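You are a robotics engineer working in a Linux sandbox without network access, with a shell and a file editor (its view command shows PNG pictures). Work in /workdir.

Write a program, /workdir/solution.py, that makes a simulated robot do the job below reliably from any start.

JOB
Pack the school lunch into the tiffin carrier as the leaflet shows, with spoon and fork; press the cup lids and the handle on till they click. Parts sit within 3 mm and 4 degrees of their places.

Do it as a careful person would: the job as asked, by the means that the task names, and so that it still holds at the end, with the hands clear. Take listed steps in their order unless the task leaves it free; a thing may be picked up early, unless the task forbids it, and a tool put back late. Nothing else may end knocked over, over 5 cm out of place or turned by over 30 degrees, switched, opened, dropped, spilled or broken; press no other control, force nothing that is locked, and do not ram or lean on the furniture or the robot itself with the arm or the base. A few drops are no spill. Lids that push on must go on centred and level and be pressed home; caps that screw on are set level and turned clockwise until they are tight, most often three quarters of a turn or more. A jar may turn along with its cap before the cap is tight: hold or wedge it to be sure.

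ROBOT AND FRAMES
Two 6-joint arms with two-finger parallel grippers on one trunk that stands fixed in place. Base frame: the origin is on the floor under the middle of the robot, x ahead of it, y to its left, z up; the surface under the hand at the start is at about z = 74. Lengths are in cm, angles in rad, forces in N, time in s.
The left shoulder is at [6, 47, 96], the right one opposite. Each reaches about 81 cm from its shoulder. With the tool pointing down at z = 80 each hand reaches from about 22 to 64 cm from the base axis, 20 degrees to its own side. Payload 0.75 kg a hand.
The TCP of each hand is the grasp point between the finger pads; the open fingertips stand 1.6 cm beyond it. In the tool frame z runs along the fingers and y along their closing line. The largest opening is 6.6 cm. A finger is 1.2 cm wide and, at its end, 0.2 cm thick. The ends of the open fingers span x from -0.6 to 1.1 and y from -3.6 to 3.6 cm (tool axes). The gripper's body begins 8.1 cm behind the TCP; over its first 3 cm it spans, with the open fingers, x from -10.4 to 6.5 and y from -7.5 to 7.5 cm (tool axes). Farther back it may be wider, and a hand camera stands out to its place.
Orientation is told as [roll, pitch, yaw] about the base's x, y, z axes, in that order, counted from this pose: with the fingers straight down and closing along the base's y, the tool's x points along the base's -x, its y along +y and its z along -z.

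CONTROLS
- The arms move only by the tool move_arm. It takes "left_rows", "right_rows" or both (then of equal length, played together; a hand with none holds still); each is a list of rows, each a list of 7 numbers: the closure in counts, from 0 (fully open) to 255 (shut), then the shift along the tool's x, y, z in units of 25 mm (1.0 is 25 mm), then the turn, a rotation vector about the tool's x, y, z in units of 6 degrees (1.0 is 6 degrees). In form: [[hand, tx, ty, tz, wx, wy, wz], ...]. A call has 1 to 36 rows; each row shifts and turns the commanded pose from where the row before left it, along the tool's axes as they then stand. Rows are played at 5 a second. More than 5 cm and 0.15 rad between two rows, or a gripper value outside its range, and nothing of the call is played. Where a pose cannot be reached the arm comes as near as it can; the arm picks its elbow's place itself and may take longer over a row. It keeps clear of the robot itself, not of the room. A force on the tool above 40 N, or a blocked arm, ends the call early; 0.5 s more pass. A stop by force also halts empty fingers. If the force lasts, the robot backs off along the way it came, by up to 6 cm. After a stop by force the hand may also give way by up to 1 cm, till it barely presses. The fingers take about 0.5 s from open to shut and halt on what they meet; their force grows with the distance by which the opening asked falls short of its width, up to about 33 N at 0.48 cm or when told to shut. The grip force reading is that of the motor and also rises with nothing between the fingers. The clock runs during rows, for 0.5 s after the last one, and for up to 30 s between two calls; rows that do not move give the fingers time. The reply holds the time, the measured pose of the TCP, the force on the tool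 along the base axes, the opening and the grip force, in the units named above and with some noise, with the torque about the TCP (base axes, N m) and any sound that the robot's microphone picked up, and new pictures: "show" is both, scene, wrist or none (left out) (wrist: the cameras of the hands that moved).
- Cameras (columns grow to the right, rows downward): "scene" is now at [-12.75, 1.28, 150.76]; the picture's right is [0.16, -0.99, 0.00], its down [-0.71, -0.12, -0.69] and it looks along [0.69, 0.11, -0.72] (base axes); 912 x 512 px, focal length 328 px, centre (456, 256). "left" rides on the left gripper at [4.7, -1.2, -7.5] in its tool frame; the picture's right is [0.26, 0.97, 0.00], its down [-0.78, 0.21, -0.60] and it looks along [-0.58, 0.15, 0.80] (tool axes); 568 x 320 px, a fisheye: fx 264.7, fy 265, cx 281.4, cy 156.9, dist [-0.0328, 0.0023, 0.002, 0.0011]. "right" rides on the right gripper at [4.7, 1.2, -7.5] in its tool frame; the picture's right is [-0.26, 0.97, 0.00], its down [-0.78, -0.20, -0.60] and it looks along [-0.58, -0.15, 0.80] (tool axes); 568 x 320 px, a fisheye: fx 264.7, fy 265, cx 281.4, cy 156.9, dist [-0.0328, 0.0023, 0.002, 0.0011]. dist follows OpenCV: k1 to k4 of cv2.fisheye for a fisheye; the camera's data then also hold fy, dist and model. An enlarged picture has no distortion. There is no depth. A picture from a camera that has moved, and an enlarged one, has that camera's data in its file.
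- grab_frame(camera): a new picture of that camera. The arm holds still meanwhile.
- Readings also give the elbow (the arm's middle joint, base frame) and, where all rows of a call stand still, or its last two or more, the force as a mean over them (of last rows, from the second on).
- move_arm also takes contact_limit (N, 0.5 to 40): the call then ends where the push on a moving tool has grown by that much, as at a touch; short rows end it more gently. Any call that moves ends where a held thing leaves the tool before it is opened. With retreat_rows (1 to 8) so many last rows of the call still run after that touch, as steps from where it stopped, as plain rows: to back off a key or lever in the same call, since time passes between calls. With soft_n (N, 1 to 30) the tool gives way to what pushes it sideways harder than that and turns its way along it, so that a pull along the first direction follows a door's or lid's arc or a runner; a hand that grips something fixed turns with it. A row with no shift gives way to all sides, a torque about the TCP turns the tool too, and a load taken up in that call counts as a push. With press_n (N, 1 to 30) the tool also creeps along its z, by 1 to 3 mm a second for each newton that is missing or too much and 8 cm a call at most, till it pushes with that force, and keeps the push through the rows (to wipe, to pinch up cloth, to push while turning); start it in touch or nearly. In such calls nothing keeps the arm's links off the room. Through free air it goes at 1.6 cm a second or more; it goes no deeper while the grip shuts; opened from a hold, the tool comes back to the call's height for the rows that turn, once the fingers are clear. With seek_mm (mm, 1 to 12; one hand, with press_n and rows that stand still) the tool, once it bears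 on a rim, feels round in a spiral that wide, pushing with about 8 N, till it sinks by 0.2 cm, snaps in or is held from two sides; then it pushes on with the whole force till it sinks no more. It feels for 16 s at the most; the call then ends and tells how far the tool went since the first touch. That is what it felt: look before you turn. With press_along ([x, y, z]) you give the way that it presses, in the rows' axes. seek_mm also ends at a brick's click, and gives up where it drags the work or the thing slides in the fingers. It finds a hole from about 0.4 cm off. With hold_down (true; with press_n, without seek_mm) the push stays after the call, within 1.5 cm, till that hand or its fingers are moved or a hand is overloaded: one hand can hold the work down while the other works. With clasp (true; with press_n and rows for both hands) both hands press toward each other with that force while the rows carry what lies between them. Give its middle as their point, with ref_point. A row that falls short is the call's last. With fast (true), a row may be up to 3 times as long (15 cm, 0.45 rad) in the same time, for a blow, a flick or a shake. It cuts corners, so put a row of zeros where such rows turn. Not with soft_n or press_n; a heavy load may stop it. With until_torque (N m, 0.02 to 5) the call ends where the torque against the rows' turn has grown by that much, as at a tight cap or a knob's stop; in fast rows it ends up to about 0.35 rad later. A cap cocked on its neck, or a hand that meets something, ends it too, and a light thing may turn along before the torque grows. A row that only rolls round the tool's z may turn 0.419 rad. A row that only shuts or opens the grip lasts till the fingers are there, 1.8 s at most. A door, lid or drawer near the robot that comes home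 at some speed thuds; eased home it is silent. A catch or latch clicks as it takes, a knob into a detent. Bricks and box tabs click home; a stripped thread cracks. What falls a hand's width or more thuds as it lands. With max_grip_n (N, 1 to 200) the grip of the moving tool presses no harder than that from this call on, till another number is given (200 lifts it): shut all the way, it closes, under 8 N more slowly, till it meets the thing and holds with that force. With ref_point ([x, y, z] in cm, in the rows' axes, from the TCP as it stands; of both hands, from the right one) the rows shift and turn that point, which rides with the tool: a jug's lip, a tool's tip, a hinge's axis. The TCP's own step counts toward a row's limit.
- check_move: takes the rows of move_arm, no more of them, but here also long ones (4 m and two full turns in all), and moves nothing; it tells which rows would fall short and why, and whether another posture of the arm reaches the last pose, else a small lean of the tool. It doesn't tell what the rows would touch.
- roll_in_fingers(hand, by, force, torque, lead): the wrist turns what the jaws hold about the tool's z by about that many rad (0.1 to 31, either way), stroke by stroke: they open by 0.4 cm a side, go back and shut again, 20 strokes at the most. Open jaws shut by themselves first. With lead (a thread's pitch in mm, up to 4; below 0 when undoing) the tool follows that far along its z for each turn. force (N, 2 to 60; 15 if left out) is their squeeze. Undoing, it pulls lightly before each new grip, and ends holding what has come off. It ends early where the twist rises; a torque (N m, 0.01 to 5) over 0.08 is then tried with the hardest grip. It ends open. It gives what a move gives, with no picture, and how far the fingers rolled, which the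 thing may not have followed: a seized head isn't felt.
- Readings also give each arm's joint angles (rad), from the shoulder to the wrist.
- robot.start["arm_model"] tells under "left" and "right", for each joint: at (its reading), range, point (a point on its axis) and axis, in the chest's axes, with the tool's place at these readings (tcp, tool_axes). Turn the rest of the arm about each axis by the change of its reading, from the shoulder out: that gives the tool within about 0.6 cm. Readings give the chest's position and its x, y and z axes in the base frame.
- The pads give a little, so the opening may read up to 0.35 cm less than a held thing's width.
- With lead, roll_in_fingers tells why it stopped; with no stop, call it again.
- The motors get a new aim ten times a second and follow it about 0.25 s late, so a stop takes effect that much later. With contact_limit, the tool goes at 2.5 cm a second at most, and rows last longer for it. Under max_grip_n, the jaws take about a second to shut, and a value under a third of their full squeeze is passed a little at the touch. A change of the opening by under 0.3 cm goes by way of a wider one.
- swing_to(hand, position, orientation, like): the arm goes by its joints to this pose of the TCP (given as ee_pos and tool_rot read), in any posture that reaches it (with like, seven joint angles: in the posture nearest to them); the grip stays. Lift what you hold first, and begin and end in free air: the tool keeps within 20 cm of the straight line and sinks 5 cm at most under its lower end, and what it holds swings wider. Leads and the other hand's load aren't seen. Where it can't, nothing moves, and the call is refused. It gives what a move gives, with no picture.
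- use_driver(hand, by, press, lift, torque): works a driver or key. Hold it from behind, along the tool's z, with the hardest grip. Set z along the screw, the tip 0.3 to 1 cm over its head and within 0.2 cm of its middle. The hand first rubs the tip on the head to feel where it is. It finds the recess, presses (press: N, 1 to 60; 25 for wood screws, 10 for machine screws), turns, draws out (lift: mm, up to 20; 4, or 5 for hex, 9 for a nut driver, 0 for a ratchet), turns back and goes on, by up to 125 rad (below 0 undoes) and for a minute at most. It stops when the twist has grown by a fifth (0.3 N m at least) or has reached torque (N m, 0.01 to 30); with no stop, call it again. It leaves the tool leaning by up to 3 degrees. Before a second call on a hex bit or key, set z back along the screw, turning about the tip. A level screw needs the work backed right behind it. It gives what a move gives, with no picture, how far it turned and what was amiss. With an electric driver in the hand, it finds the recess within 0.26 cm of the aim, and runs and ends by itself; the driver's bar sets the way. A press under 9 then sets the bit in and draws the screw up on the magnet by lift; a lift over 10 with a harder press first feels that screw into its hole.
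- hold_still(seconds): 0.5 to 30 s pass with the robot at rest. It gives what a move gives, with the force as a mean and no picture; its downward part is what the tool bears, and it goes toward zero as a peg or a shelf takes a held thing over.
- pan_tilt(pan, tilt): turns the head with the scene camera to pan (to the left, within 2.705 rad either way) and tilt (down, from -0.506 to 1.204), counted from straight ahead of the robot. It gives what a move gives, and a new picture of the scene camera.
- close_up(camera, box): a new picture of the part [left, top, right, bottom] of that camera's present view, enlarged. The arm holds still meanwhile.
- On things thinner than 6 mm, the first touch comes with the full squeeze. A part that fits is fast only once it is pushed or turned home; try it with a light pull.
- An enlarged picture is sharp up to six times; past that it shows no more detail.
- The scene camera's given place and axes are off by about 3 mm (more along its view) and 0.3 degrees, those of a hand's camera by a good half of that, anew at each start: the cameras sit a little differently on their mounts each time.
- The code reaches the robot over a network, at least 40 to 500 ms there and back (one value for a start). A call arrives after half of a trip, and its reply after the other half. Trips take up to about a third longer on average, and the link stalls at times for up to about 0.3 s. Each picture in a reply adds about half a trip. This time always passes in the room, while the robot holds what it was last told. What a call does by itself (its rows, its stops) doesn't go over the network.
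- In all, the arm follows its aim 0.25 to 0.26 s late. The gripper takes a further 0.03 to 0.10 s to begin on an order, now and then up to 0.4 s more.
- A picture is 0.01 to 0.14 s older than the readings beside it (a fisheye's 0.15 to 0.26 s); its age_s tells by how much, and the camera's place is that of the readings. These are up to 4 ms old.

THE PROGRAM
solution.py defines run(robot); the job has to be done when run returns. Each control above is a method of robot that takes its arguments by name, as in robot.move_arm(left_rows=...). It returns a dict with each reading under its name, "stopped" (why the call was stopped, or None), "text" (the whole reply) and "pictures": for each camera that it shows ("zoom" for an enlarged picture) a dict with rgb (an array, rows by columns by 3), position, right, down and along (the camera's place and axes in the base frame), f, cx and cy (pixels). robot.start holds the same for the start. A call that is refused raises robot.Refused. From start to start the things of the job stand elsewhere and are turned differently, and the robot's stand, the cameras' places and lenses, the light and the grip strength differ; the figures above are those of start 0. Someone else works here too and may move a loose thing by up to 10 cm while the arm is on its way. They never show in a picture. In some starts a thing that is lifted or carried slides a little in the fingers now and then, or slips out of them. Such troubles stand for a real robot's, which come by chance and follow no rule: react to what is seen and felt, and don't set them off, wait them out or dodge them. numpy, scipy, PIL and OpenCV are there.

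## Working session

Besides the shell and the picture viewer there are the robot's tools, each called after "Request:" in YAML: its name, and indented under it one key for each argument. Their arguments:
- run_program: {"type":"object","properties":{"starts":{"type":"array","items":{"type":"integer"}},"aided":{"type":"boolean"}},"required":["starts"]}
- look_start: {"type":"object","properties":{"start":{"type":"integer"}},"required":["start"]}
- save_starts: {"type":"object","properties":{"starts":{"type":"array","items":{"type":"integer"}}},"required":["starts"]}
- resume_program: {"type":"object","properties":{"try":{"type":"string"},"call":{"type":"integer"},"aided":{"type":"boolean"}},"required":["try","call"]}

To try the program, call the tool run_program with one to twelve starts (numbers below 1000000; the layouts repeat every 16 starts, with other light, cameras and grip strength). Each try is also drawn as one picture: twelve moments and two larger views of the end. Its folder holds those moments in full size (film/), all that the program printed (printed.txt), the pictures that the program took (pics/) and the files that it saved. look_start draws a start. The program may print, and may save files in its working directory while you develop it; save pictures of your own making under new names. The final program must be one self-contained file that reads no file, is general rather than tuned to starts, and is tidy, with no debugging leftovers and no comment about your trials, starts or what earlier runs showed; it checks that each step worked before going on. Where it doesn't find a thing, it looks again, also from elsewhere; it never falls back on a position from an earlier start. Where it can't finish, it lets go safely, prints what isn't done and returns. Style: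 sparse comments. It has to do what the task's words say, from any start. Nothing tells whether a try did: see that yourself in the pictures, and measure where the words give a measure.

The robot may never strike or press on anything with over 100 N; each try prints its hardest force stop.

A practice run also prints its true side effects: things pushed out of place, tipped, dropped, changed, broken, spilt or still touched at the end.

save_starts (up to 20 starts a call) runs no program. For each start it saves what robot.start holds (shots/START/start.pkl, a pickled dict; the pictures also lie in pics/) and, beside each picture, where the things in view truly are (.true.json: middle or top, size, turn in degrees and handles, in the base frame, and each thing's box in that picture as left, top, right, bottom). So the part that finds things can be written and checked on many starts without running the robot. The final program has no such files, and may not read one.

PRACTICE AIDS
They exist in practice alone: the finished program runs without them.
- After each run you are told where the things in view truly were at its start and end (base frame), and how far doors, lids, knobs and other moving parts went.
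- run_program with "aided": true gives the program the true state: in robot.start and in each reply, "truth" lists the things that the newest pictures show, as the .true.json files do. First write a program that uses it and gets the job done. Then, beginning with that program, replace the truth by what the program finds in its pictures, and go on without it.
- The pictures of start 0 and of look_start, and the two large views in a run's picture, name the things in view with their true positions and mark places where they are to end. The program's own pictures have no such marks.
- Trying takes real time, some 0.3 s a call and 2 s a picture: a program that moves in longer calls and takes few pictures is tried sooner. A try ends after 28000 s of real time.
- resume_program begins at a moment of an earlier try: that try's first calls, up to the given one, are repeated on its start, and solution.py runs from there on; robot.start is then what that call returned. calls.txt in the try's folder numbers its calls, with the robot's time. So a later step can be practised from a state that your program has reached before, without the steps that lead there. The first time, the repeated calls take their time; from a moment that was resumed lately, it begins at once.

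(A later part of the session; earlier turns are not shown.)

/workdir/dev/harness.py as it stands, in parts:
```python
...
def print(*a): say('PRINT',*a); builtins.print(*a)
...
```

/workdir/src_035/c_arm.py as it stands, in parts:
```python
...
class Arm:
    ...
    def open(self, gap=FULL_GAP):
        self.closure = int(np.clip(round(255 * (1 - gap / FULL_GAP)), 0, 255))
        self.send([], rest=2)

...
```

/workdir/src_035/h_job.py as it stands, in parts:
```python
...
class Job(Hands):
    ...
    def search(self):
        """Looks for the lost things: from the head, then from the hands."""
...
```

```bash
cd /workdir; cat dev/harness.py; grep -l "left the tool" runs/0[23]*/log.txt | wc -l; ls -t dev | head -30
```

```text
# ================================================================ development harness
import json, os, pickle, time, traceback, sys, builtins
from PIL import Image
np.set_printoptions(linewidth=200, suppress=True, precision=2)
CFG = json.load(open('/workdir/dev/cfg.json'))
HANDY=CFG.get('handy',HANDY)
class D: n=0; t=0; pic=0; job=None; log=[]; truth={}; f=None; base=0; ck=0
def say(*a):
    D.f.write('%4d %6.1f ' % (D.n, D.t) + ' '.join(str(x) for x in a) + '\n'); D.f.flush()
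def print(*a): say('PRINT',*a); builtins.print(*a)
class Rec:
    def __init__(s, robot): s.r=robot; s.start=robot.start; s.Refused=robot.Refused
    def __getattr__(s, name):
        def f(**k):
            r=getattr(s.r,name)(**k); D.n+=1; D.t=r.get('t',D.t)
            D.log.append((D.n,name,k,{a:b for a,b in r.items() if a not in('pictures','truth')}))
            if r.get('truth'): D.truth=r['truth']
            odd=[l for l in r['text'].splitlines() if not l.startswith(('t:','left_','right_','chest','head pan','left joints','right joints')) and 'times; it has' not in l and l.strip() and l!='taken']
            if r.get('stopped') or odd: say('REPLY',name,r.get('stopped'),' / '.join(odd)[:400])
            return r
        return f
def fmt(T): x=untwist(T); return '[%.2f %.2f %.2f | %.1f %.1f %.1f]'%(*x[:3],*np.degrees(x[3:]))
def overlay(view,things,others,margin=45):
    im=np.clip(cv2.cvtColor(view.hsv,cv2.COLOR_HSV2RGB)*255,0,255).astype(np.uint8); allp=[]
    for t in things:
        m=view.outline(t,others)
        if len(m)==0: continue
        P,u,n=view.normals(t.pose,m); o,s=view.peaks(u,n,m[:,9:],3); ok=((s>.2)&(abs(o)<np.maximum(1.1,.06*view.f/view.depth(P))[:,None])).any(1); allp.append(u)
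        for p,g in zip(u,ok): im[int(p[1]+.5),int(p[0]+.5):int(p[0]+.5)+2]=(0,255,0) if g else (255,0,255)
    if allp and view.size[0]>900:
        u=np.vstack(allp); a=max(int(u[:,0].min())-margin,0); im=im[:,a:int(u[:,0].max())+margin]
    return np.pad(im,((0,max(0,512-im.shape[0])),(0,0),(0,0)))[:512]
def wrap_method(cls,name,before=None,after=None):
    old=getattr(cls,name)
    def new(self,*a,**k):
        c=before(self,*a,**k) if before else None
        r=old(self,*a,**k)
        if after: after(self,r,c,*a,**k)
        return r
    setattr(cls,name,new)
class P(pickle.Pickler):
    def persistent_id(s,o):
        if isinstance(o,Shape): return ('shape',[k for k,v in SHAPES.items() if v is o][0])
        if isinstance(o,Solid): return ('solid',o.planes,o.corners)
        if isinstance(o,(Grip,Entry)): return ('tuple',type(o).__name__,tuple(o))
        if isinstance(o,type) and o.__name__ in globals() and globals()[o.__name__] is o and o.__module__==Job.__module__: return ('cls',o.__name__)
def _prefit(w,arm,views,groups,*a,**k):
    if CFG.get('dump',1):
        P(open('f%04d.pkl'%D.n,'wb'),protocol=1).dump(dict(side=arm.side,views=[dict(call=v.call,state=v.state,blockers=v.blockers,owner=v.owner) for v in views],groups=groups,things=w.things,a=a,truth=D.truth,tool=arm.pose()))
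def _fit(w,r,c,arm,views,groups,*a,**k):
    D.pic+=1; name='f%04d'%D.n
    Image.fromarray(np.hstack([overlay(v,[t for g in groups for t in g.things],w.things) for v in views])).save(name+'.jpg',quality=88)
    G=groups if len(groups)<7 else [g for g in groups if g.count>=25 and (g.support<.45 or np.abs(g.errors[:2]).max()>.25)]
    say('  fit',name,'cam',fmt(twist(views[0].owner.errors)),*['%s %.2f/%d %s'%(g.things[0].kind,g.support,g.count,fmt(twist(g.errors))) for g in G])
wrap_method(World,'fit',_prefit,_fit)
wrap_method(View,'__init__',lambda v,*a,**k:setattr(v,'call',D.n))
def _settle(arm,r,n0,T,point=(0,0,0),**k):
    m=arm.miss(T,point); say('  settle',r,D.n-n0,'[%.2f %.2f %.2f | %.1f %.1f %.1f]'%(*m[:3],*np.degrees(m[3:])))
wrap_method(Arm,'settle',lambda *a,**k:D.n,_settle)
def _move(arm,r,c,T,*a,**k):
    m=arm.miss(T); say('  move z%.1f'%(T[2,3]-TABLE),'[%.2f %.2f %.2f | %.1f %.1f %.1f]'%(*m[:3],*np.degrees(m[3:])),'F',arm.reading('force'))
wrap_method(Arm,'move',None,_move)
wrap_method(Arm,'send',None,lambda arm,r,c,*a,**k:arm.push and say('  push',arm.push,arm.pose()[:3,3],'F',arm.reading('force'),'gap',arm.gap))
wrap_method(Arm,'shut',None,lambda arm,r,c,*a:say('  shut',arm.gap,arm.reading('finger_force')))
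wrap_method(Hands,'take',lambda j,arm,t,h,*a:say('TAKE',arm.side,t.kind,t.pose[:3,3],'lean %.0f w %.1f/%.1f'%(np.degrees(np.pi-lean_of(h.tool)),h.width,h.wide)),lambda j,r,c,arm,t,h,*a:say('  grip off',fmt(arm.grip@h.tool),'gap',arm.gap))
wrap_method(Hands,'put',lambda j,arm,p,w:say('PUT',arm.load.kind,p.pose[:3,3],'way %.2f'%w[0],w[1],w[2]))
wrap_method(Hands,'lower',None,lambda j,r,c,arm,p,w,ab,aside:say('  lower',r,aside))
def _drop(j,arm,p,w):
    k=arm.load.kind
    if k in CFG.get('drop',{}).get(D.lay,()) and k not in D.dropped and p.frame:
        D.dropped.append(k); goal=arm.joints(arm.carrying(p.way(*w)[0]),.12); route=Space(j.world,arm).route(goal,arm.gap,.6)[0]
        rng=np.random.default_rng(int(abs(p.pose[0,3])*1e4)); arm.way_out=[]; arm.follow(route[:max(1,int(len(route)*rng.uniform(.2,.6)))],3); arm.open(arm.gap+1.5); arm.send([],rest=5)
        say('DROP',k,arm.pose()[:3,3]); raise Slipped('dropped on purpose')
D.dropped=[]
wrap_method(Hands,'put',_drop)
def _inspect(j,r,c,arm,p):
    say('PLACED',p.kind,p.filled,'try',p.tries)
def _err(pl,r,c,t):
    if sys._getframe(2).f_code.co_name in('holds','lower') and sys._getframe(3).f_code.co_name!='inspect': say('  error',t.kind,(inv(pl.pose)@t.pose)[:3,3],'aside %.2f h %.2f lean %.1f yaw %.1f'%(*r[:2],*np.degrees(r[2:])))
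wrap_method(Place,'error',None,_err)
wrap_method(Job,'inspect',None,_inspect)
wrap_method(World,'find_again',lambda w,t,v:t.pose,lambda w,r,c,t,v:say('FIND',t.kind,r,c[:3,3],'->',t.pose[:3,3]))
TN={'tiffin carrier frame':'frame','tiffin carrier lid':'lid','boiled egg half':'egg','sweet rice fritter':'fritter','tiffin spoon':'spoon','tiffin fork':'fork','carrier handle':'handle'}
def tell_truth(job):
    if not D.truth: return
    T=D.truth; F=[t for t in T if 'frame' in t['name']]
    if not F: return
    f=job.world.frame(); F=F[0]; y0=yaw_of(f.pose); y=y0+wrap(np.radians(F['yaw'])-y0,np.pi); Q=inv(flat(*F['centre'][:2],TABLE,y)); o=['frame %s yaw %.1f tilt %.1f mine %s %.1f'%(F['centre'],F['yaw'],F['tilt'],f.pose[:2,3],np.degrees(y0))]
    T=sorted([t for t in T if t is not F and np.hypot(*apply(Q,t['centre'])[:2])<9],key=lambda t:-t['centre'][2])
    for t in T[:6]:
        o.append('%s %s z%s yaw %.0f tilt %.0f'%(TN.get(t['name'],t['name']),apply(Q,t['centre'])[:2],np.array(t['foot_top_z'])-TABLE,np.degrees(wrap(np.radians(t['yaw'])-y)),t['tilt']))
    say('TRUTH',' | '.join(o))
def checkpoint(job):
    tell_truth(job)
    rob,w=job.link.robot,job.world; job.link.robot=None; now=job.link.now; job.link.now={k:v for k,v in now.items() if k!='pictures'}
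    keep=w.whole.hsv,w.whole.lab,w.whole.filled; w.whole.hsv=w.whole.lab=w.whole.filled=None
    P(open('ck_%d.pkl'%D.n,'wb'),protocol=1).dump((job,D.n)); job.link.robot=rob; job.link.now=now; w.whole.hsv,w.whole.lab,w.whole.filled=keep
    pickle.dump(D.log,open('log.pkl','wb'))
    say('CHECKPOINT',D.n,'done',sum(p.filled for p in job.places),'cpu %.0f'%time.process_time(),time.strftime('%H:%M'),'MB',__import__('resource').getrusage(0).ru_maxrss//1024)
def restore(path):
    class U(pickle.Unpickler):
        def persistent_load(s,p):
            if p[0]=='solid': o=Solid.__new__(Solid); o.planes,o.corners=p[1:]; return o
            return SHAPES[p[1]] if p[0]=='shape' else globals()[p[1]](*p[2]) if p[0]=='tuple' else globals()[p[1]]
    return U(open(path,'rb')).load()
def _begin(j,r,c):
    for a in j.arms: say('calib',a.side,np.degrees(a.errors[:6]),a.errors[6:9],a.errors[12:15])
    say('wall %.1f'%j.world.wall,' '.join('%s(%.1f,%.1f,%.0f)'%(t.kind,*t.pose[:2,3],np.degrees(yaw_of(t.pose))) for t in j.world.things))
wrap_method(Job,'begin',None,_begin)
wrap_method(World,'survey',None,lambda w,r,c,v:(any(map(w.lacking,COUNTS)) or D.n<8) and say('survey lacking',[k for k in COUNTS if w.lacking(k)],'cpu %.0f'%time.process_time(),' '.join('%s %.2f'%(t.kind[:4],t.score) for t in w.things)))
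def run(robot):
    D.f=open('log.txt','w'); rec=Rec(robot); job=None; D.lay=str([t['centre'][0] for t in robot.start.get('truth',[]) if t['name']=='noodle tin'][:1])[1:-1]; say('lay',D.lay)
    try:
        try:
            if CFG.get('resume') and robot.start['t']>0:
                job,D.n=restore(CFG['resume']); job.link.robot=rec; job.link.now=robot.start
                if CFG.get('script'): exec(open(CFG['script']).read(),{**globals(),'job':job})
            else:
                job=Job(rec); job.begin()
                job.places=[p for p in job.places if p.kind not in CFG.get('skip',())]
                checkpoint(job)
            while job.next_place() and job.places.index(job.next_place())<CFG.get('stop',99) and time.process_time()<CFG.get('cpu',1500):
                job.pack(job.next_place()); checkpoint(job)
        except (Trouble,GiveUp) as why: print('Stopping:',why)
        if CFG.get('stop',99)>90: job.finish()
        print('left:',[p.kind for p in job.places if not p.filled])
        if D.truth and CFG.get('skip'): say('ALL',' | '.join('%s %s t%.0f'%(TN.get(t['name'],t['name']),t['centre'],t['tilt']) for t in D.truth if TN.get(t['name']) in('spoon','fork','handle')))
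        if D.truth: job.world.scene(apply(job.world.frame().pose,UP*10),3); tell_truth(job)
    except BaseException:
        say(traceback.format_exc()[-1500:]); builtins.print(traceback.format_exc()[-300:])
    pickle.dump(D.log,open('log.pkl','wb'))
19
cfg.json
t119.py
harness.py
t118.py
t117.py
t116.py
s_frit.py
t115.py
t114.py
t113.py
t112.py
t111.py
t110.py
t109.py
t108.py
t107.py
t106.py
t105.py
t104.py
t103.py
t102.py
verdict.py
t101.py
t97.py
t100.py
t99.py
t98.py
t96.py
o1.txt
o2.txt
```

```bash
cd /workdir; cat src/c_arm.py
```

```text
# ---------------------------------------------------------------- arms

DEAD_BAND = np.array([4.0, 12.5, 6.5, 1.5, 1.5, 5.0]) * 1e-3
GIVE = np.array([6.0, 2.05, 2.3, 10.0, 9.3, 10.0]) * 1e-5
STICK = np.array([1.3, 2.0, 3.0, 1.0, 1.0, 1.5]) * 1e-3


class Link:
    """The robot, with its newest readings, and whether something has clicked."""

    def __init__(self, robot):
        self.robot = robot
        self.now = robot.start
        self.clicked = False

    def call(self, name, **arguments):
        try:
            reply = getattr(self.robot, name)(**arguments)
        except self.robot.Refused as why:
            raise Trouble(f"{name} was refused: {why}")
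        if "left_ee_pos" in reply:
            self.now = reply
        self.clicked |= bool(re.search("click|snap", str(reply.get("heard"))))
        return reply


class Arm:
    # The likely size of an arm's errors: joint zeros, base shift and tilt, camera shift and turn.
    spread = np.r_[0.04, 0.02, 0.02, 0.07, 0.07, 0.07, 1.2, 1.2, 0.6, 0.004, 0.004, 1e-5, [0.17] * 3, [0.003] * 3]
    likely = 0

    def __init__(self, link, side):
        self.link, self.side = link, side
        self.sign = 1 if side == "right" else -1
        model = link.now["arm_model"][side]
        points = np.array(model["point"])
        self.shoulder = points[1] + link.now["chest position"]
        self.upper = np.linalg.norm(points[3] - points[1])
        self.fore = np.linalg.norm(points[5] - points[3])
        self.hand = np.linalg.norm(model["tcp"] - points[5])
        reach = points[3] - points[1]
        self.crook = np.arccos(reach[2] / self.upper) - model["at"][1]
        self.limits = np.delete(model["range"], 2, 0)
        self.mount = inv(self.read_pose()) @ camera_pose(link.now["pictures"][side])
        self.errors = np.zeros(len(self.spread))
        self.nudge = np.eye(4)
        self.gain = None
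        self.aim = self.read_pose()
        self.aim_known = False
        self.slack = np.zeros(6)
        self.bias = np.array([0, -0.0025, 0.001, 0, 0, 0])
        self.band = DEAD_BAND.copy()
        self.goal = self.read_joints()
        self.closure = 0
        self.load = None
        self.grip = None
        self.hold = None
        self.way_out = []
        self.push = 0.0
        self.push_point = (0, 0, TIP)

    def reading(self, name):
        return self.link.now[f"{self.side}_{name}"]

    @property
    def gap(self):
        return self.reading("finger_gap")

    def read_pose(self):
        T = shift(*self.reading("ee_pos"))
        T[:3, :3] = Rotation.from_euler("xyz", self.reading("tool_rot")).as_matrix()
        return T @ DOWN

    def read_joints(self):
        q = np.delete(self.reading("joint angles"), 2)
        fine = self.solve(self.read_pose())
        return fine if fine is not None and np.abs(fine - q).max() < 0.02 else q

    def chain(self, q):
        """Elbow, wrist and tool frames for these joint angles."""
        s = self.sign
        elbow = shift(*self.shoulder) @ turn(2, s * q[0]) @ turn(1, q[1] + self.crook) @ shift(z=self.upper)
        wrist = elbow @ turn(1, q[2] - self.crook) @ shift(z=self.fore) @ turn(2, s * q[3])
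        return elbow, wrist, wrist @ turn(1, q[4]) @ turn(2, s * q[5]) @ shift(z=self.hand)

    def solve(self, T):
        w = T[:3, 3] - T[:3, 2] * self.hand - self.shoulder
        cos = (w @ w - self.upper ** 2 - self.fore ** 2) / (2 * self.upper * self.fore)
        if abs(cos) >= 1:
            return None
        bend, waist = np.arccos(cos), np.arctan2(w[1], w[0])
        rise = np.arctan2(np.hypot(w[0], w[1]), w[2]) - np.arctan2(self.fore * np.sin(bend), self.upper + self.fore * cos)
        M = (turn(2, waist) @ turn(1, rise + bend)).T @ T
        return np.array([self.sign * waist, rise - self.crook, bend + self.crook, self.sign * np.arctan2(M[1, 2], M[0, 2]),
                         np.arccos(np.clip(M[2, 2], -1, 1)), self.sign * np.arctan2(M[2, 1], -M[2, 0])])

    def base(self, errors):
        return self.nudge @ shift(*self.shoulder) @ twist(errors[6:12]) @ shift(*-self.shoulder)

    def pose(self, q=None, errors=None):
        """Where the tool truly is."""
        q = self.read_joints() if q is None else q
        errors = self.errors if errors is None else errors
        return self.base(errors) @ self.chain(q + errors[:6])[2]

    def eye(self, errors=None):
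        return self.mount @ twist((self.errors if errors is None else errors)[12:])

    def camera(self, q, errors):
        return self.pose(q, errors) @ self.eye(errors)

    def solid(self, gap=None, pieces=None):
        return hand_solid(self.sign, round(self.gap if gap is None else gap, 1), pieces)

    def body(self):
        """The solids that make up the arm, and their poses."""
        q = self.read_joints()
        elbow, wrist, _ = (self.base(self.errors) @ T for T in self.chain(q + self.errors[:6]))
        return [(UPPER_ARM, elbow), (FOREARM, wrist), (self.solid(), self.pose(q))]

    def joints(self, T, bend=0.3):
        """Joint readings that put the tool truly at T; None if that is out of easy reach."""
        q = self.solve(inv(self.base(self.errors)) @ T)
        return q - self.errors[:6] if q is not None and self.easy(q - self.errors[:6], bend) else None

    def easy(self, q, bend=0.3):
        """Whether the elbow has at least this bend, and the other joints keep from their limits to match."""
        inside = (np.abs(q - self.limits.mean(1)) < np.ptp(self.limits, axis=1) / 2 - bend / 4).all()
        return inside and q[2] - self.crook > bend and 0.7 * bend < q[4] < 2.2 - bend / 2 and abs(q[3]) < 2.2 - bend

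    def reaching(self, T, point=(0, 0, TIP), bend=0.12):
        """The tool's pose T; at the end of the arm's reach, it leans a little about a point of the tool."""
        pivot = shift(*apply(T, point))
        axis = unit(np.cross(pivot[:3, 3] - self.shoulder, UP))
        for lean in np.arange(0, 0.12, 0.01):
            leaning = pivot @ twist(np.r_[0, 0, 0, lean * axis]) @ inv(pivot) @ T
            if self.joints(leaning, bend) is not None:
                return leaning
        raise Trouble(f"the {self.side} arm can't reach where it should go")

    def carrying(self, pose):
        """The tool's pose that has the load at this pose."""
        return self.reaching(pose @ inv(self.grip), self.grip[:3, 3], 0.3)

    def levers(self, q, point=(0, 0, 0)):
        """How each joint moves and turns a point of the tool (6 x 6), and the arm's frames."""
        elbow, wrist, tool = frames = self.chain(q)
        pitch = wrist[:3, 1]
        axes = np.array([UP * self.sign, elbow[:3, 1], elbow[:3, 1], wrist[:3, 2] * self.sign, pitch, tool[:3, 2] * self.sign])
        arms = apply(tool, point) - [self.shoulder, self.shoulder, elbow[:3, 3], *[wrist[:3, 3]] * 3]
        return np.vstack([np.cross(axes, arms).T, axes.T]), frames

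    def sag(self, q):
        """How far the joints give way under the arm's weight, its load and the push that it is to give."""
        moves, (elbow, wrist, _) = self.levers(q, (-0.7, 0, -10))
        upper, fore = np.hypot(*(elbow[:2, 3] - self.shoulder[:2])), np.hypot(*(wrist[:2, 3] - elbow[:2, 3]))
        torque = -9.8 * moves[2] + [0, 12.7 * upper * np.sign(q[1] + self.crook) + 4.8 * fore, 4.8 * fore, 0, 0, 0]
        if self.load:
            torque -= self.load.shape.weight * self.levers(q, self.grip[:3, 3])[0][2]
        if self.push:
            torque += self.push * self.levers(q, self.push_point)[0][2]
        return GIVE * torque

    def send(self, poses, rest=1, **options):
        aims = [self.aim]
        for T in poses:
            aims += between(aims[-1], T, 4.8, 0.145)
        aims += aims[-1:] * rest
        for i in range(0, len(aims) - 1, 36):
            part = aims[i:i + 37]
            steps = [untwist(inv(A) @ B) / np.repeat([2.5, np.radians(6)], 3) for A, B in zip(part, part[1:])]
            reply = self.link.call("move_arm", **{f"{self.side}_rows": [[self.closure, *map(float, x)] for x in steps]}, **options)
            self.aim = part[-1]
            why = reply["stopped"] or "out of reach" in reply["text"] and "out of reach"
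            if why:
                self.forget_aim()
                raise (Slipped if re.search("slip|left the|leaves", why) else Trouble)(f"the {self.side} arm was stopped: {why}")

    def forget_aim(self):
        self.goal = self.read_joints()
        self.slack[:] = 0
        self.aim = self.chain(self.goal - self.sag(self.goal))[2]
        self.aim_known = False

    def command(self, q):
        """The pose to ask for so that the joints come to rest at q, in spite of sag and friction."""
        self.slack = np.clip(self.slack + (q - self.goal) / 0.001, -1, 1)
        self.goal = q
        return self.chain(q - self.sag(q) + self.bias + self.slack * self.band)[2]

    def learn(self, driven):
        """Updates sag and friction from where the joints that were driven through free air came to rest."""
        short = np.clip(self.goal - self.read_joints(), -0.008, 0.008) * driven * (np.abs(self.slack) > 0.9)
        self.bias += short * [0.1, 0.4, 0.3, 0.03, 0.05, 0.03]
        self.band = np.clip(self.band + short * self.slack * [0.15, 0.15, 0.15, 0.03, 0.03, 0.05], DEAD_BAND / 2, DEAD_BAND * 2)

    def follow(self, path, speed=3.0, free=True):
        """Plays a path of joint angles, at about `speed` cm a row, with an easy start and end."""
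        self.goal = self.read_joints()
        path = np.array([self.goal, *path])
        tools = [self.chain(q)[2] for q in path]
        steps = np.array([untwist(inv(A) @ B) for A, B in zip(tools, tools[1:])])
        cost = np.max([np.linalg.norm(steps[:, :3], axis=1) / speed,
                       np.linalg.norm(steps[:, 3:], axis=1) / np.minimum(0.11, 0.05 * speed),
                       np.abs(np.diff(path, axis=0)).max(1) / 0.15], axis=0)
        along = np.r_[0, np.cumsum(cost + 1e-6)]
        n = int(along[-1] + (1.5 if along[-1] > 1 else 0)) + 1
        pace = np.minimum(np.minimum(np.arange(n), np.arange(n)[::-1]) * 0.45 + 0.4, 1)
        marks = np.cumsum(pace) / pace.sum() * along[-1]
        knots = np.column_stack([np.interp(marks, along, column) for column in path.T])
        self.send([self.command(q) for q in knots], rest=2)
        if free:
            if np.linalg.norm(self.miss(self.pose(path[-1]))[:3]) > 1.4:
                self.goal, self.aim_known = self.read_joints(), False
                raise Trouble(f"the {self.side} arm is held up by something")
            self.learn(np.abs(path[-1] - path[0]) > 0.004)

    def move(self, T, speed=1.5, free=True):
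        path = [self.joints(self.reaching(P, bend=0.08), 0.08) for P in between(self.pose(), T)]
        if np.abs(np.diff([self.read_joints(), *path], axis=0)).max() > 0.6:
            raise Trouble("a straight move is out of reach")
        self.follow(path, speed, free)

    def miss(self, T, point=(0, 0, 0)):
        now = self.pose()
        return np.r_[apply(T, point) - apply(now, point), untwist(T @ inv(now))[3:]]

    def settle(self, T, point=(0, 0, 0), close=0.09, height=0.15, lean=0.02, yaw=0.02, tries=6):
        """Corrects by the readings till the tool's `point` is where T has it; joints that stick are moved only at need."""
        room = np.array([close, close, height, lean, lean, yaw])
        for attempt in range(tries + 1):
            miss = self.miss(T, point) / room
            if max(np.hypot(*miss[:2]), *np.abs(miss[2:])) < 1:
                return True
            if attempt == tries:
                return False
            q = self.read_joints()
            moves = self.levers(q + self.errors[:6], point)[0] / room[:, None]
            choices = []
            for used in itertools.product((False, True), repeat=6):
                part = moves * used
                step = np.linalg.solve(part.T @ part + np.eye(6), part.T @ miss)
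                cost = np.sum((miss - part @ step) ** 2) + np.sum((part * STICK) ** 2)
                choices.append((cost + (0 if any(used) else 1e9), used, step))
            _, used, step = min(choices, key=lambda choice: choice[0])
            self.slack, self.goal = np.where(used, np.sign(step), self.slack / 2), q + step
            self.send([self.command(self.goal)])
            self.learn(used)

    def anchor(self):
        """In free air: gives the arm a known aim again."""
        if not self.aim_known:
            self.swing(self.goal)

    def swing(self, q):
        self.goal = q
        self.slack[:] = 0
        self.aim = self.chain(q - self.sag(q))[2]
        rpy = Rotation.from_matrix((self.aim @ DOWN)[:3, :3]).as_euler("xyz")
        self.link.call("swing_to", hand=self.side, position=self.aim[:3, 3].tolist(), orientation=rpy.tolist(),
                       like=np.insert(q, 2, 0).tolist())
        self.aim_known = True

    def open(self, gap=FULL_GAP):
        self.closure = int(np.clip(round(255 * (1 - gap / FULL_GAP)), 0, 255))
        self.send([], rest=2)

    def shut(self, force):
        self.closure = 255
        self.send([], rest=4, max_grip_n=force)


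def camera_pose(picture):
    u, _, v = np.linalg.svd(np.column_stack([picture[k] for k in ("right", "down", "along")]))
    T = shift(*picture["position"])
    T[:3, :3] = u @ v
    return T
```

```bash
cd /workdir; for r in 114 120 122; do echo "=== $r"; grep -n -B12 -A8 "REPLY.*left the tool" runs/036_start$r/log.txt | cut -c1-230; done; sed -n 1,25p dev/t117.py
```

```text
=== 114
485- 515  790.6   error lid [-0.01  0.07  0.06] aside 0.06 h 0.06 lean 0.5 yaw 0.0
486- 515  790.6 PLACED lid True try 2
487- 515  790.6 TRUTH frame [53.0, 22.5, 83.8] yaw -90.0 tilt 0.0 mine [53.2  22.44] -89.7 | lid [0.  0.2] z[15.4 18.2] yaw -98 tilt 0 | divided tin [0.  0.2] z[10.4 16. ] yaw 178 tilt 0 | fritter [-2.1  2.4] z[11.2 14.1] yaw -63 
488- 515  790.6 CHECKPOINT 515 done 14 cpu 56 12:08 MB 495
489- 515  790.6 TAKE left handle [41.82 22.01 73.99] lean 40 w 1.6/3.4
490- 519  798.6   fit f0519 cam [-0.01 -0.01 0.02 | -0.1 0.0 0.0] frame 0.75/60 [0.01 0.02 0.00 | 0.0 0.0 1.1] stand 0.99/87 [-0.00 0.00 0.00 | -0.0 0.0 0.0] handle 0.91/395 [-0.00 -0.03 0.00 | 0.0 0.0 0.0] tray 1.00/36 [0.01 0.00
491- 520  800.5   move z6.9 [-0.05 0.20 -0.08 | 0.3 0.4 0.1] F [-6.5, 7.3, 2.3]
492- 522  800.5   fit f0522 cam [-0.02 0.00 -0.04 | 0.0 0.0 -0.1] handle 0.92/356 [-0.02 0.00 -0.00 | -0.0 0.0 0.1]
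493- 523  802.5   settle True 1 [-0.07 0.11 -0.00 | -0.2 0.5 -0.1]
494- 524  804.5   move z4.4 [0.11 -0.02 0.04 | -0.4 -0.0 -0.0] F [1.1, -0.9, 1.8]
495- 524  804.5   settle True 0 [0.11 -0.02 0.04 | -0.4 -0.0 -0.0]
496- 525  806.2   shut 1.48 25.4
497: 526  809.0 REPLY move_arm stopped in row 8 (left hand): the held thing left the tool; the commanded pose is now the measured one stopped in row 8 (left hand): the held thing left the tool; the commanded pose is now the measur
498- 526  809.0 PRINT Trying again: the left arm was stopped: stopped in row 8 (left hand): the held thing left the tool; the commanded pose is now the measured one.
499- 528  811.7   move z10.9 [-0.09 0.11 -0.13 | 0.1 0.1 -0.2] F [4.4, -6.5, -2.1]
500- 529  812.6 TRUTH frame [53.0, 22.5, 83.8] yaw -90.0 tilt 0.0 mine [53.2  22.44] -89.7 | lid [0.  0.2] z[15.4 18.2] yaw -98 tilt 0 | divided tin [0.  0.2] z[10.4 16. ] yaw 178 tilt 0 | fritter [-2.1  2.4] z[11.2 14.1] yaw -63 
501- 529  812.6 CHECKPOINT 529 done 14 cpu 56 12:08 MB 495
502- 530  812.6 FIND handle False [41.92 21.77 80.66] -> [41.92 21.77 80.66]
503- 532  821.9 FIND handle True [41.92 21.77 80.66] -> [42.03 22.23 75.34]
504- 532  821.9 PRINT Stopping: the handle is out of reach
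505- 532  821.9 PRINT left: ['handle', 'spoon', 'fork']
=== 120
110- 130  213.1   error plain tin [ 0.03 -0.03  0.1 ] aside 0.05 h 0.10 lean 1.3 yaw 0.0
111- 130  213.1 PLACED plain tin True try 1
112- 130  213.1 TRUTH frame [50.7, 22.1, 83.8] yaw 6.0 tilt 0.0 mine [51.08 22.38] 6.1 | plain tin [0.11 0.09] z[ 5.4 11. ] yaw 58 tilt 0 | egg [ 0.05 -2.42] z[3.2 5.1] yaw -179 tilt 0 | egg [-0.13  2.63] z[3.2 5.1] yaw -180 tilt 
113- 130  213.1 CHECKPOINT 130 done 4 cpu 23 11:55 MB 474
114- 131  222.8 TAKE right sauce cup [ 34.82 -14.7   74.  ] lean 0 w 4.4/6.2
115- 135  229.1   fit f0135 cam [0.04 -0.03 -0.12 | -0.0 0.0 0.0]
116- 136  230.7   move z6.9 [0.21 0.21 0.23 | 0.3 0.0 -0.2] F [0.1, 0.1, 2.8]
117- 138  230.7   fit f0138 cam [0.00 -0.02 0.03 | -0.0 0.0 0.0] sauce cup 0.69/90 [-0.03 0.03 -0.00 | 0.0 -0.0 -0.0]
118- 139  232.0   settle True 1 [0.02 0.12 0.02 | -0.4 0.7 0.3]
119- 140  234.0   move z3.7 [-0.01 0.03 0.16 | 0.2 -0.1 0.1] F [-4.0, -5.6, 2.3]
120- 142  235.9   settle True 2 [-0.01 0.00 0.10 | 0.3 0.0 0.0]
121- 143  238.5   shut 4.31 9.9
122: 144  240.6 REPLY move_arm stopped in row 8 (right hand): the held thing left the tool; the commanded pose is now the measured one stopped in row 8 (right hand): the held thing left the tool; the commanded pose is now the meas
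123- 144  240.6 PRINT Trying again: the right arm was stopped: stopped in row 8 (right hand): the held thing left the tool; the commanded pose is now the measured one.
124- 146  243.0   move z10.2 [-0.01 0.02 0.20 | 0.1 -0.1 0.0] F [0.8, -0.2, 2.8]
125- 148  249.8 TRUTH frame [50.7, 22.1, 83.8] yaw 6.0 tilt 0.0 mine [51.01 22.32] 5.8 | plain tin [0.11 0.09] z[ 5.4 11. ] yaw 58 tilt 0 | egg [ 0.05 -2.42] z[3.2 5.1] yaw -179 tilt 0 | egg [-0.13  2.63] z[3.2 5.1] yaw -180 tilt 
126- 148  249.8 CHECKPOINT 148 done 4 cpu 29 11:55 MB 474
127- 149  249.8 FIND sauce cup True [ 34.83 -14.64  80.55] -> [ 34.98 -14.73  74.  ]
128- 149  249.8 TAKE right sauce cup [ 34.98 -14.73  74.  ] lean 0 w 4.4/6.2
129- 153  259.8   fit f0153 cam [0.04 -0.01 0.09 | -0.1 0.0 0.1]
130- 154  261.4   move z6.9 [0.00 0.08 0.09 | 0.1 0.2 0.1] F [1.0, 1.4, 2.3]
--
428- 470  665.9   move z14.7 [-0.06 -0.00 -0.05 | 0.2 0.5 -0.2] F [-7.9, 4.6, 1.3]
429- 470  665.9   settle True 0 [-0.06 -0.00 -0.05 | 0.2 0.5 -0.2]
430- 471  667.9   shut 2.95 7.0
431- 472  669.1   move z15.1 [0.07 0.02 0.14 | -0.1 -0.2 0.0] F [1.9, -1.2, -5.2]
432- 474  669.1   fit f0474 cam [0.02 0.00 0.03 | -0.0 0.0 0.0] fritter 0.60/50 [0.04 -0.01 -0.02 | -0.0 0.0 -0.0]
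433- 474  669.1   grip off [-0.04 -0.04 -0.03 | -0.2 -0.5 0.1] gap 2.95
434- 474  669.1 PUT fritter [53.56 20.3  85.2 ] way 2.97 () 0
435- 474  669.1 PRINT Trying again: the left arm can't reach where it should go.
436- 475  670.5   move z15.1 [0.03 0.02 -0.03 | -0.0 0.0 0.1] F [2.1, -2.5, -4.1]
437- 475  670.5 TRUTH frame [50.8, 22.1, 83.8] yaw 5.0 tilt 0.0 mine [51.07 22.33] 5.6 | divided tin [ 0.19 -0.12] z[10.4 16. ] yaw -180 tilt 0 | fritter [ 2.34 -1.91] z[11.5 14.5] yaw -46 tilt 0 | fritter [-2.03  2.08] z[11.2 14.
438- 475  670.5 CHECKPOINT 475 done 11 cpu 59 12:05 MB 474
439- 475  670.5 PUT fritter [53.56 20.3  85.2 ] way 3.32 () 1.2
440: 477  681.0 REPLY move_arm stopped in row 10 (left hand): the held thing left the tool; the commanded pose is now the measured one heard: thud / stopped in row 10 (left hand): the held thing left the tool; the commanded pose i
441- 477  681.0 PRINT Trying again: the left arm was stopped: stopped in row 10 (left hand): the held thing left the tool; the commanded pose is now the measured one.
442- 478  681.8 TRUTH frame [50.8, 22.1, 83.8] yaw 5.0 tilt 0.0 mine [51.07 22.33] 5.6 | divided tin [ 0.19 -0.12] z[10.4 16. ] yaw -179 tilt 0 | fritter [-2.13  2.09] z[11.2 14.1] yaw -122 tilt 0 | fritter [2.31 2.31] z[11.2 14.1
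443- 478  681.8 CHECKPOINT 478 done 11 cpu 59 12:06 MB 474
444- 479  681.8 FIND fritter False [56.98 20.84 93.94] -> [56.98 20.84 93.94]
445- 481  687.4 FIND fritter False [56.98 20.84 93.94] -> [56.98 20.84 93.94]
446- 482  687.4 FIND fritter False [56.98 20.84 93.94] -> [56.98 20.84 93.94]
447- 485  695.4 FIND fritter False [56.98 20.84 93.94] -> [56.98 20.84 93.94]
448- 487  700.3 FIND fritter False [56.98 20.84 93.94] -> [56.98 20.84 93.94]
=== 122
58-  92  153.9   error egg [ 0.01  0.01 -0.01] aside 0.02 h -0.01 lean 0.9 yaw 1.9
59-  92  153.9 PLACED egg True try 1
60-  92  153.9 TRUTH frame [53.5, 23.2, 83.8] yaw -91.0 tilt 0.0 mine [52.67 23.36] -91.1 | egg [0.06 2.5 ] z[3.2 5.1] yaw -179 tilt 0 | noodle tin [ 0.  -0.1] z[0.4 6. ] yaw 68 tilt 0
61-  92  153.9 CHECKPOINT 92 done 2 cpu 21 11:53 MB 487
62-  92  153.9 TAKE left egg [30.36 62.37 73.99] lean 30 w 4.4/6.2
63-  96  170.9   fit f0096 cam [0.01 -0.13 -0.04 | 0.1 -0.1 -0.1]
64-  97  173.2   move z5.2 [0.23 0.22 0.19 | 0.1 -0.4 0.1] F [1.1, 0.8, 3.4]
65-  99  173.2   fit f0099 cam [-0.00 -0.01 0.03 | -0.0 -0.0 -0.0] egg 0.96/85 [-0.00 -0.02 0.02 | -0.7 0.4 -0.2]
66- 100  174.5   settle True 1 [-0.08 0.10 -0.01 | -0.3 0.5 0.9]
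67- 101  176.4   move z2.5 [0.11 0.06 0.04 | 0.0 0.0 0.1] F [-4.3, -2.5, 4.6]
68- 103  178.4   settle True 2 [0.11 -0.04 0.01 | -0.0 0.1 -0.1]
69- 104  181.2   shut 4.23 5.9
70: 105  184.0 REPLY move_arm stopped in row 8 (left hand): the held thing left the tool; the commanded pose is now the measured one heard: thud, thud / stopped in row 8 (left hand): the held thing left the tool; the commanded pos
71- 105  184.0 PRINT Trying again: the left arm was stopped: stopped in row 8 (left hand): the held thing left the tool; the commanded pose is now the measured one.
72- 107  186.3   move z9.0 [0.07 -0.01 0.07 | 0.1 -0.0 0.3] F [1.2, 0.8, 2.6]
73- 108  187.1 TRUTH frame [53.5, 23.2, 83.8] yaw -91.0 tilt 0.0 mine [52.8  23.39] -90.8 | egg [0.06 2.5 ] z[3.2 5.1] yaw -179 tilt 0 | noodle tin [ 0.  -0.1] z[0.4 6. ] yaw 68 tilt 0
74- 108  187.1 CHECKPOINT 108 done 2 cpu 30 11:54 MB 487
75- 109  187.1 FIND egg False [30.4  62.46 80.62] -> [30.4  62.46 80.62]
76- 111  193.1 FIND egg False [30.4  62.46 80.62] -> [30.4  62.46 80.62]
77- 112  193.1 FIND egg False [30.4  62.46 80.62] -> [30.4  62.46 80.62]
78- 115  200.3 FIND egg False [30.4  62.46 80.62] -> [30.4  62.46 80.62]
# steps in which the frame truly moved
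import re,sys,numpy as np
for run in sys.argv[1:]:
    last=None; what=[]
    for l in open('/workdir/runs/%s/log.txt'%run):
        s=l[12:]
        if s.startswith(('TAKE','PUT')): what.append(' '.join(s.split()[:3]).split('[')[0])
        if s.startswith('FIND frame'): what.append('FOUND')
        m=re.match(r'TRUTH frame \[(\S+), (\S+), \S+\] yaw (\S+)',s)
        if m:
            p=np.array([float(x) for x in m.groups()])
            if last is not None and (np.hypot(*(p-last)[:2])>0.25 or abs(p-last)[2]>1.5): print(run,n,l[:4],(p-last).round(1),what)
            last=p; what=[]; n=l[:4]
```

```bash
cd /workdir; cat > dev/t120.py <<'EOF'
import re,glob,pickle,numpy as np,os
for f in sorted(glob.glob('/workdir/runs/*/log.txt')):
    L=open(f).read().splitlines(); run=f.split('/')[-2]; log=None
    for i,l in enumerate(L):
        if 'REPLY' in l and 'left the tool' in l:
            n=int(l[:4]); 
            take=[x for x in L[:i] if 'TAKE' in x]
            if not take: continue
            take=take[-1]; put=[x for x in L[:i] if ' PUT ' in x and int(x[:4])>=int(take[:4])]
            kind=re.search(r'TAKE \w+ (.*?) \[',take).group(1)
            fnd=[x for x in L[i:i+40] if 'FIND '+kind+' True' in x]
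            fst=[x for x in L[i:i+40] if 'FIND '+kind in x]
            try:
                log=log or {e[0]:e for e in pickle.load(open(os.path.dirname(f)+'/log.pkl','rb'))}
                e=log[n]; side='left' if 'left_rows' in e[2] else 'right'; rows=len(e[2][side+'_rows']); prev=max(k for k in log if k<n and side+'_ee_pos' in log[k][3])
                d=np.array(e[3][side+'_ee_pos'])-log[prev][3][side+'_ee_pos']
            except Exception as x: rows=d=None
            print(run,n,take[12:].replace('TAKE ',''),'| PUT' if put else '| lift',re.search(r'row \d+',l).group(0),'of',rows,d if d is None else d.round(1),re.findall('heard: [a-z, ]*',l)[:1],'|',(fnd or fst or [''])[0][17:])
EOF
python3 dev/t120.py | cut -c1-250
```

```text
019_start8 283 left cup lid [36.4   0.53 73.98] lean 8 w 5.0/6.6 | PUT row 6 of 6 [-0.1 -0.1 -2.6] [] | 
022_start1 482 right lid [ 58.1 -11.6  74. ] lean 30 w 2.6/4.4 | PUT row 7 of 15 [-7.  12.4  4.4] [] | lid True [51.04  1.1  84.5 ] -> [57.22 -9.83 74.  ]
022_start11 379 left fritter [52.45 37.63 74.02] lean 22 w 3.3/5.1 | lift row 4 of 8 [ 0.1 -0.1  1.6] [] | fritter True [52.63 37.82 75.63] -> [52.13 37.58 74.13]
022_start11 407 left fritter [51.89 37.35 74.34] lean 22 w 3.3/5.1 | lift row 4 of 8 [ 0.1 -0.1  1.7] [] | fritter True [52.43 37.69 75.78] -> [52.27 37.82 74.08]
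022_start11 422 left fritter [46.3  36.04 74.24] lean 22 w 3.3/5.1 | lift row 4 of 8 [ 0.2 -0.1  1.5] [] | fritter True [46.51 35.93 75.79] -> [46.61 36.05 74.08]
022_start11 438 left fritter [46.61 36.05 74.08] lean 22 w 3.3/5.1 | lift row 4 of 8 [ 0.1 -0.1  1.8] [] | fritter True [46.57 35.98 76.17] -> [46.3  36.1  74.11]
022_start11 454 left fritter [46.3  36.1  74.11] lean 22 w 3.3/5.1 | lift row 4 of 8 [0.3 0.  1.9] [] | fritter True [46.46 36.06 76.26] -> [46.13 36.   74.11]
022_start11 502 left fritter [60.7  25.29 85.19] lean 22 w 3.3/3.8 | lift row 3 of 3 [ 0.  -0.1  1. ] [] | fritter True [60.73 25.15 86.27] -> [60.8  25.31 85.22]
022_start11 523 left fritter [60.8  25.31 85.22] lean 22 w 3.3/3.8 | PUT row 5 of 5 [-0.8 -0.1  0.4] [] | fritter True [60.03 25.28 86.2 ] -> [60.27 25.46 85.04]
022_start11 568 left fritter [46.78 61.6  73.93] lean 22 w 3.3/5.1 | lift row 4 of 8 [0.1 0.  1.4] [] | fritter True [46.97 61.72 75.27] -> [46.7  61.76 74.13]
022_start3 123 left plain tin [56.24 53.4  74.  ] lean 0 w 0.3/2.1 | PUT row 9 of 29 [-3.  -9.8 18.2] ['heard: thud '] | plain tin True [54.49 43.51 98.13] -> [56.58 43.09 74.  ]
022_start3 338 left fritter [37.93 48.57 74.14] lean 8 w 3.3/5.1 | lift row 6 of 8 [0.3 0.  5.3] [] | fritter True [38.13 48.56 79.74] -> [35.68 50.36 74.12]
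022_start3 540 left fritter [32.57 60.01 73.97] lean 15 w 3.3/5.1 | PUT row 6 of 8 [-0.1 -0.  -3.4] [] | fritter True [50.5  24.32 87.01] -> [50.94 24.81 85.21]
023_start10 437 left fritter [55.41 26.03 85.23] lean 15 w 3.1/3.7 | PUT row 3 of 3 [-0.5 -0.5  0.3] [] | fritter True [55.72 25.54 85.53] -> [56.41 26.16 84.95]
023_start10 492 left fritter [55.84 26.14 85.22] lean 15 w 3.1/3.7 | PUT row 3 of 3 [-0.5 -1.8 -0.6] [] | fritter True [55.23 24.76 84.82] -> [55.7  26.24 85.21]
024_start12 454 left fritter [55.01 20.52 85.19] lean 25 w 3.1/3.7 | PUT row 2 of 2 [ 0.2 -0.2  0.2] [] | fritter True [54.64 20.66 85.38] -> [54.53 21.01 85.12]
024_start12 498 left fritter [54.61 20.64 85.19] lean 25 w 3.1/3.7 | lift row 3 of 3 [-0.1 -0.   0.3] [] | fritter True [54.58 20.68 85.53] -> [54.47 20.98 85.12]
024_start12 524 left fritter [54.47 20.98 85.12] lean 25 w 3.1/3.7 | PUT row 2 of 2 [-0.1  0.1 -0. ] [] | fritter True [54.75 20.47 85.34] -> [54.32 20.92 85.25]
024_start12 807 left fritter [54.61 24.6  85.19] lean 25 w 3.1/3.7 | PUT row 1 of 3 [ 0.1 -0.   0.4] [] | fritter True [54.72 24.3  85.63] -> [54.99 24.43 84.92]
024_start12 826 left fritter [54.99 24.43 84.92] lean 25 w 3.1/3.7 | PUT row 1 of 3 [0.2 0.5 0.3] [] | fritter True [54.85 24.84 86.  ] -> [54.85 24.3  85.03]
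025_start14 42 left noodle tin [57.98 39.43 73.97] lean 0 w 0.3/2.1 | PUT row 1 of 36 [ 0.1 -0.   0.2] [] | noodle tin True [59.62 41.23 81.39] -> [57.54 40.76 73.99]
025_start14 511 left handle [32.24 25.06 74.  ] lean 0 w 1.6/3.4 | PUT row 13 of 35 [ 7.8 -7.2 18.9] ['heard: thud '] | handle False [41.22 16.59 99.99] -> [41.22 16.59 99.99]
025_start15 383 left fritter [55.41 20.79 85.25] lean 25 w 3.2/3.8 | lift row 3 of 3 [-0.   0.1  0.8] [] | fritter True [55.46 20.82 86.  ] -> [55.28 21.7  84.84]
025_start2 219 left sauce cup [43.86  0.47 73.99] lean 21 w 4.4/6.2 | lift row 8 of 8 [0.1 0.  6.7] [] | sauce cup True [43.86  0.47 80.76] -> [44.51  2.16 74.  ]
027_start40 391 left divided tin [60.97  6.59 73.97] lean 30 w 0.3/2.1 | lift row 8 of 8 [-0.2  0.   6.2] [] | divided tin True [60.95  6.7  80.18] -> [60.69  5.84 74.  ]
027_start40 567 right lid [ 58.55 -11.19  74.02] lean 30 w 2.6/4.4 | lift row 8 of 8 [-0.   0.   6.2] [] | lid True [ 58.52 -11.18  80.22] -> [ 58.5  -11.31  74.  ]
028_start53 148 left sauce cup [44.01  6.41 74.  ] lean 8 w 4.4/6.2 | lift row 8 of 8 [-0.2 -0.1  6.6] [] | sauce cup True [43.87  6.37 80.64] -> [45.24  7.54 74.  ]
029_start67 73 left egg [48.08 35.07 74.  ] lean 10 w 5.1/6.6 | PUT row 30 of 36 [ 16.4  -1.1 -17.7] ['heard: thud '] | egg True [53.81 23.48 92.55] -> [52.98 21.18 78.69]
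029_start67 246 left stew cup [33.44  2.34 74.  ] lean 21 w 4.4/6.2 | lift row 8 of 8 [-0.2  0.   6.7] [] | stew cup True [33.27  2.4  80.74] -> [31.94  3.69 74.  ]
030_start76 169 left sauce cup [39.82 -0.1  74.  ] lean 21 w 4.4/6.2 | lift row 8 of 8 [-0.1  0.1  6.3] [] | sauce cup True [39.73  0.07 80.3 ] -> [40.65 -0.38 74.  ]
030_start79 76 left egg [31.78 24.68 74.  ] lean 6 w 5.1/6.6 | lift row 8 of 8 [-0.2 -0.2  6.4] [] | egg True [31.82 24.49 80.37] -> [32.17 24.17 74.  ]
030_start79 385 left fritter [56.57 19.94 85.24] lean 30 w 3.2/3.8 | lift row 3 of 3 [-0.1  0.   0.7] [] | fritter True [56.43 19.94 85.92] -> [55.96 20.31 85.2 ]
030_start79 427 left fritter [55.72 20.16 85.25] lean 25 w 3.2/3.8 | lift row 3 of 3 [ 0.1 -0.2  0.8] [] | fritter True [55.91 20.   85.99] -> [55.53 20.4  85.18]
030_start79 642 left fritter [51.21 19.92 85.2 ] lean 25 w 3.2/3.8 | PUT row 1 of 2 [-0.  -0.1  0.2] [] | fritter True [51.35 19.87 85.76] -> [51.79 20.5  85.19]
030_start79 660 left fritter [51.79 20.5  85.19] lean 20 w 3.2/3.8 | lift row 4 of 8 [0.  0.  2.1] [] | fritter True [51.91 20.48 87.28] -> [51.97 20.47 85.19]
030_start79 697 left fritter [51.13 20.1  85.19] lean 25 w 3.2/3.8 | PUT row 2 of 2 [-0.1 -0.4  0.1] [] | fritter True [51.18 19.67 85.61] -> [51.68 20.1  85.2 ]
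030_start79 719 left fritter [51.68 20.1  85.2 ] lean 25 w 3.1/3.7 | PUT row 2 of 2 [-0.2 -0.2  0.3] [] | fritter True [51.36 19.86 85.66] -> [51.92 20.25 85.2 ]
030_start79 769 left fritter [51.6  20.26 85.19] lean 20 w 3.1/3.7 | PUT row 3 of 3 [-0.4 -0.1  0.4] [] | 
030_start91 66 left noodle tin [62.43 40.13 73.99] lean 0 w 0.3/2.1 | lift row 8 of 8 [0.3 0.1 6.8] [] | noodle tin True [62.74 40.24 80.85] -> [62.75 40.62 74.  ]
032_start79 415 left fritter [55.81 19.73 85.2 ] lean 22 w 3.3/3.6 | PUT row 3 of 3 [-0.6  0.5  0.3] [] | fritter True [55.4  20.1  85.62] -> [55.53 19.9  85.2 ]
033_start96 189 left stew cup [42.82 11.63 74.  ] lean 21 w 4.4/6.2 | lift row 8 of 8 [-0.2 -0.2  6.6] [] | stew cup True [42.75 11.7  80.65] -> [42.78 12.03 74.  ]
033_start96 206 left stew cup [42.78 12.03 74.  ] lean 8 w 4.4/6.2 | lift row 8 of 8 [-0.1  0.   6.6] [] | stew cup True [42.74 12.17 80.65] -> [42.81 12.4  74.  ]
036_start114 526 left handle [41.82 22.01 73.99] lean 40 w 1.6/3.4 | lift row 8 of 8 [ 0.1 -0.2  6.7] [] | handle True [41.92 21.77 80.66] -> [42.03 22.23 75.34]
036_start120 144 right sauce cup [ 34.82 -14.7   74.  ] lean 0 w 4.4/6.2 | lift row 8 of 8 [-0.   0.   6.5] [] | sauce cup True [ 34.83 -14.64  80.55] -> [ 34.98 -14.73  74.  ]
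036_start120 477 left fritter [53.78 20.56 85.26] lean 22 w 3.3/3.6 | PUT row 10 of 36 [0.1 0.2 1.8] ['heard: thud '] | fritter False [56.98 20.84 93.94] -> [56.98 20.84 93.94]
036_start122 105 left egg [30.36 62.37 73.99] lean 30 w 4.4/6.2 | lift row 8 of 8 [ 0.2 -0.2  6.4] ['heard: thud, thud '] | egg False [30.4  62.46 80.62] -> [30.4  62.46 80.62]
```

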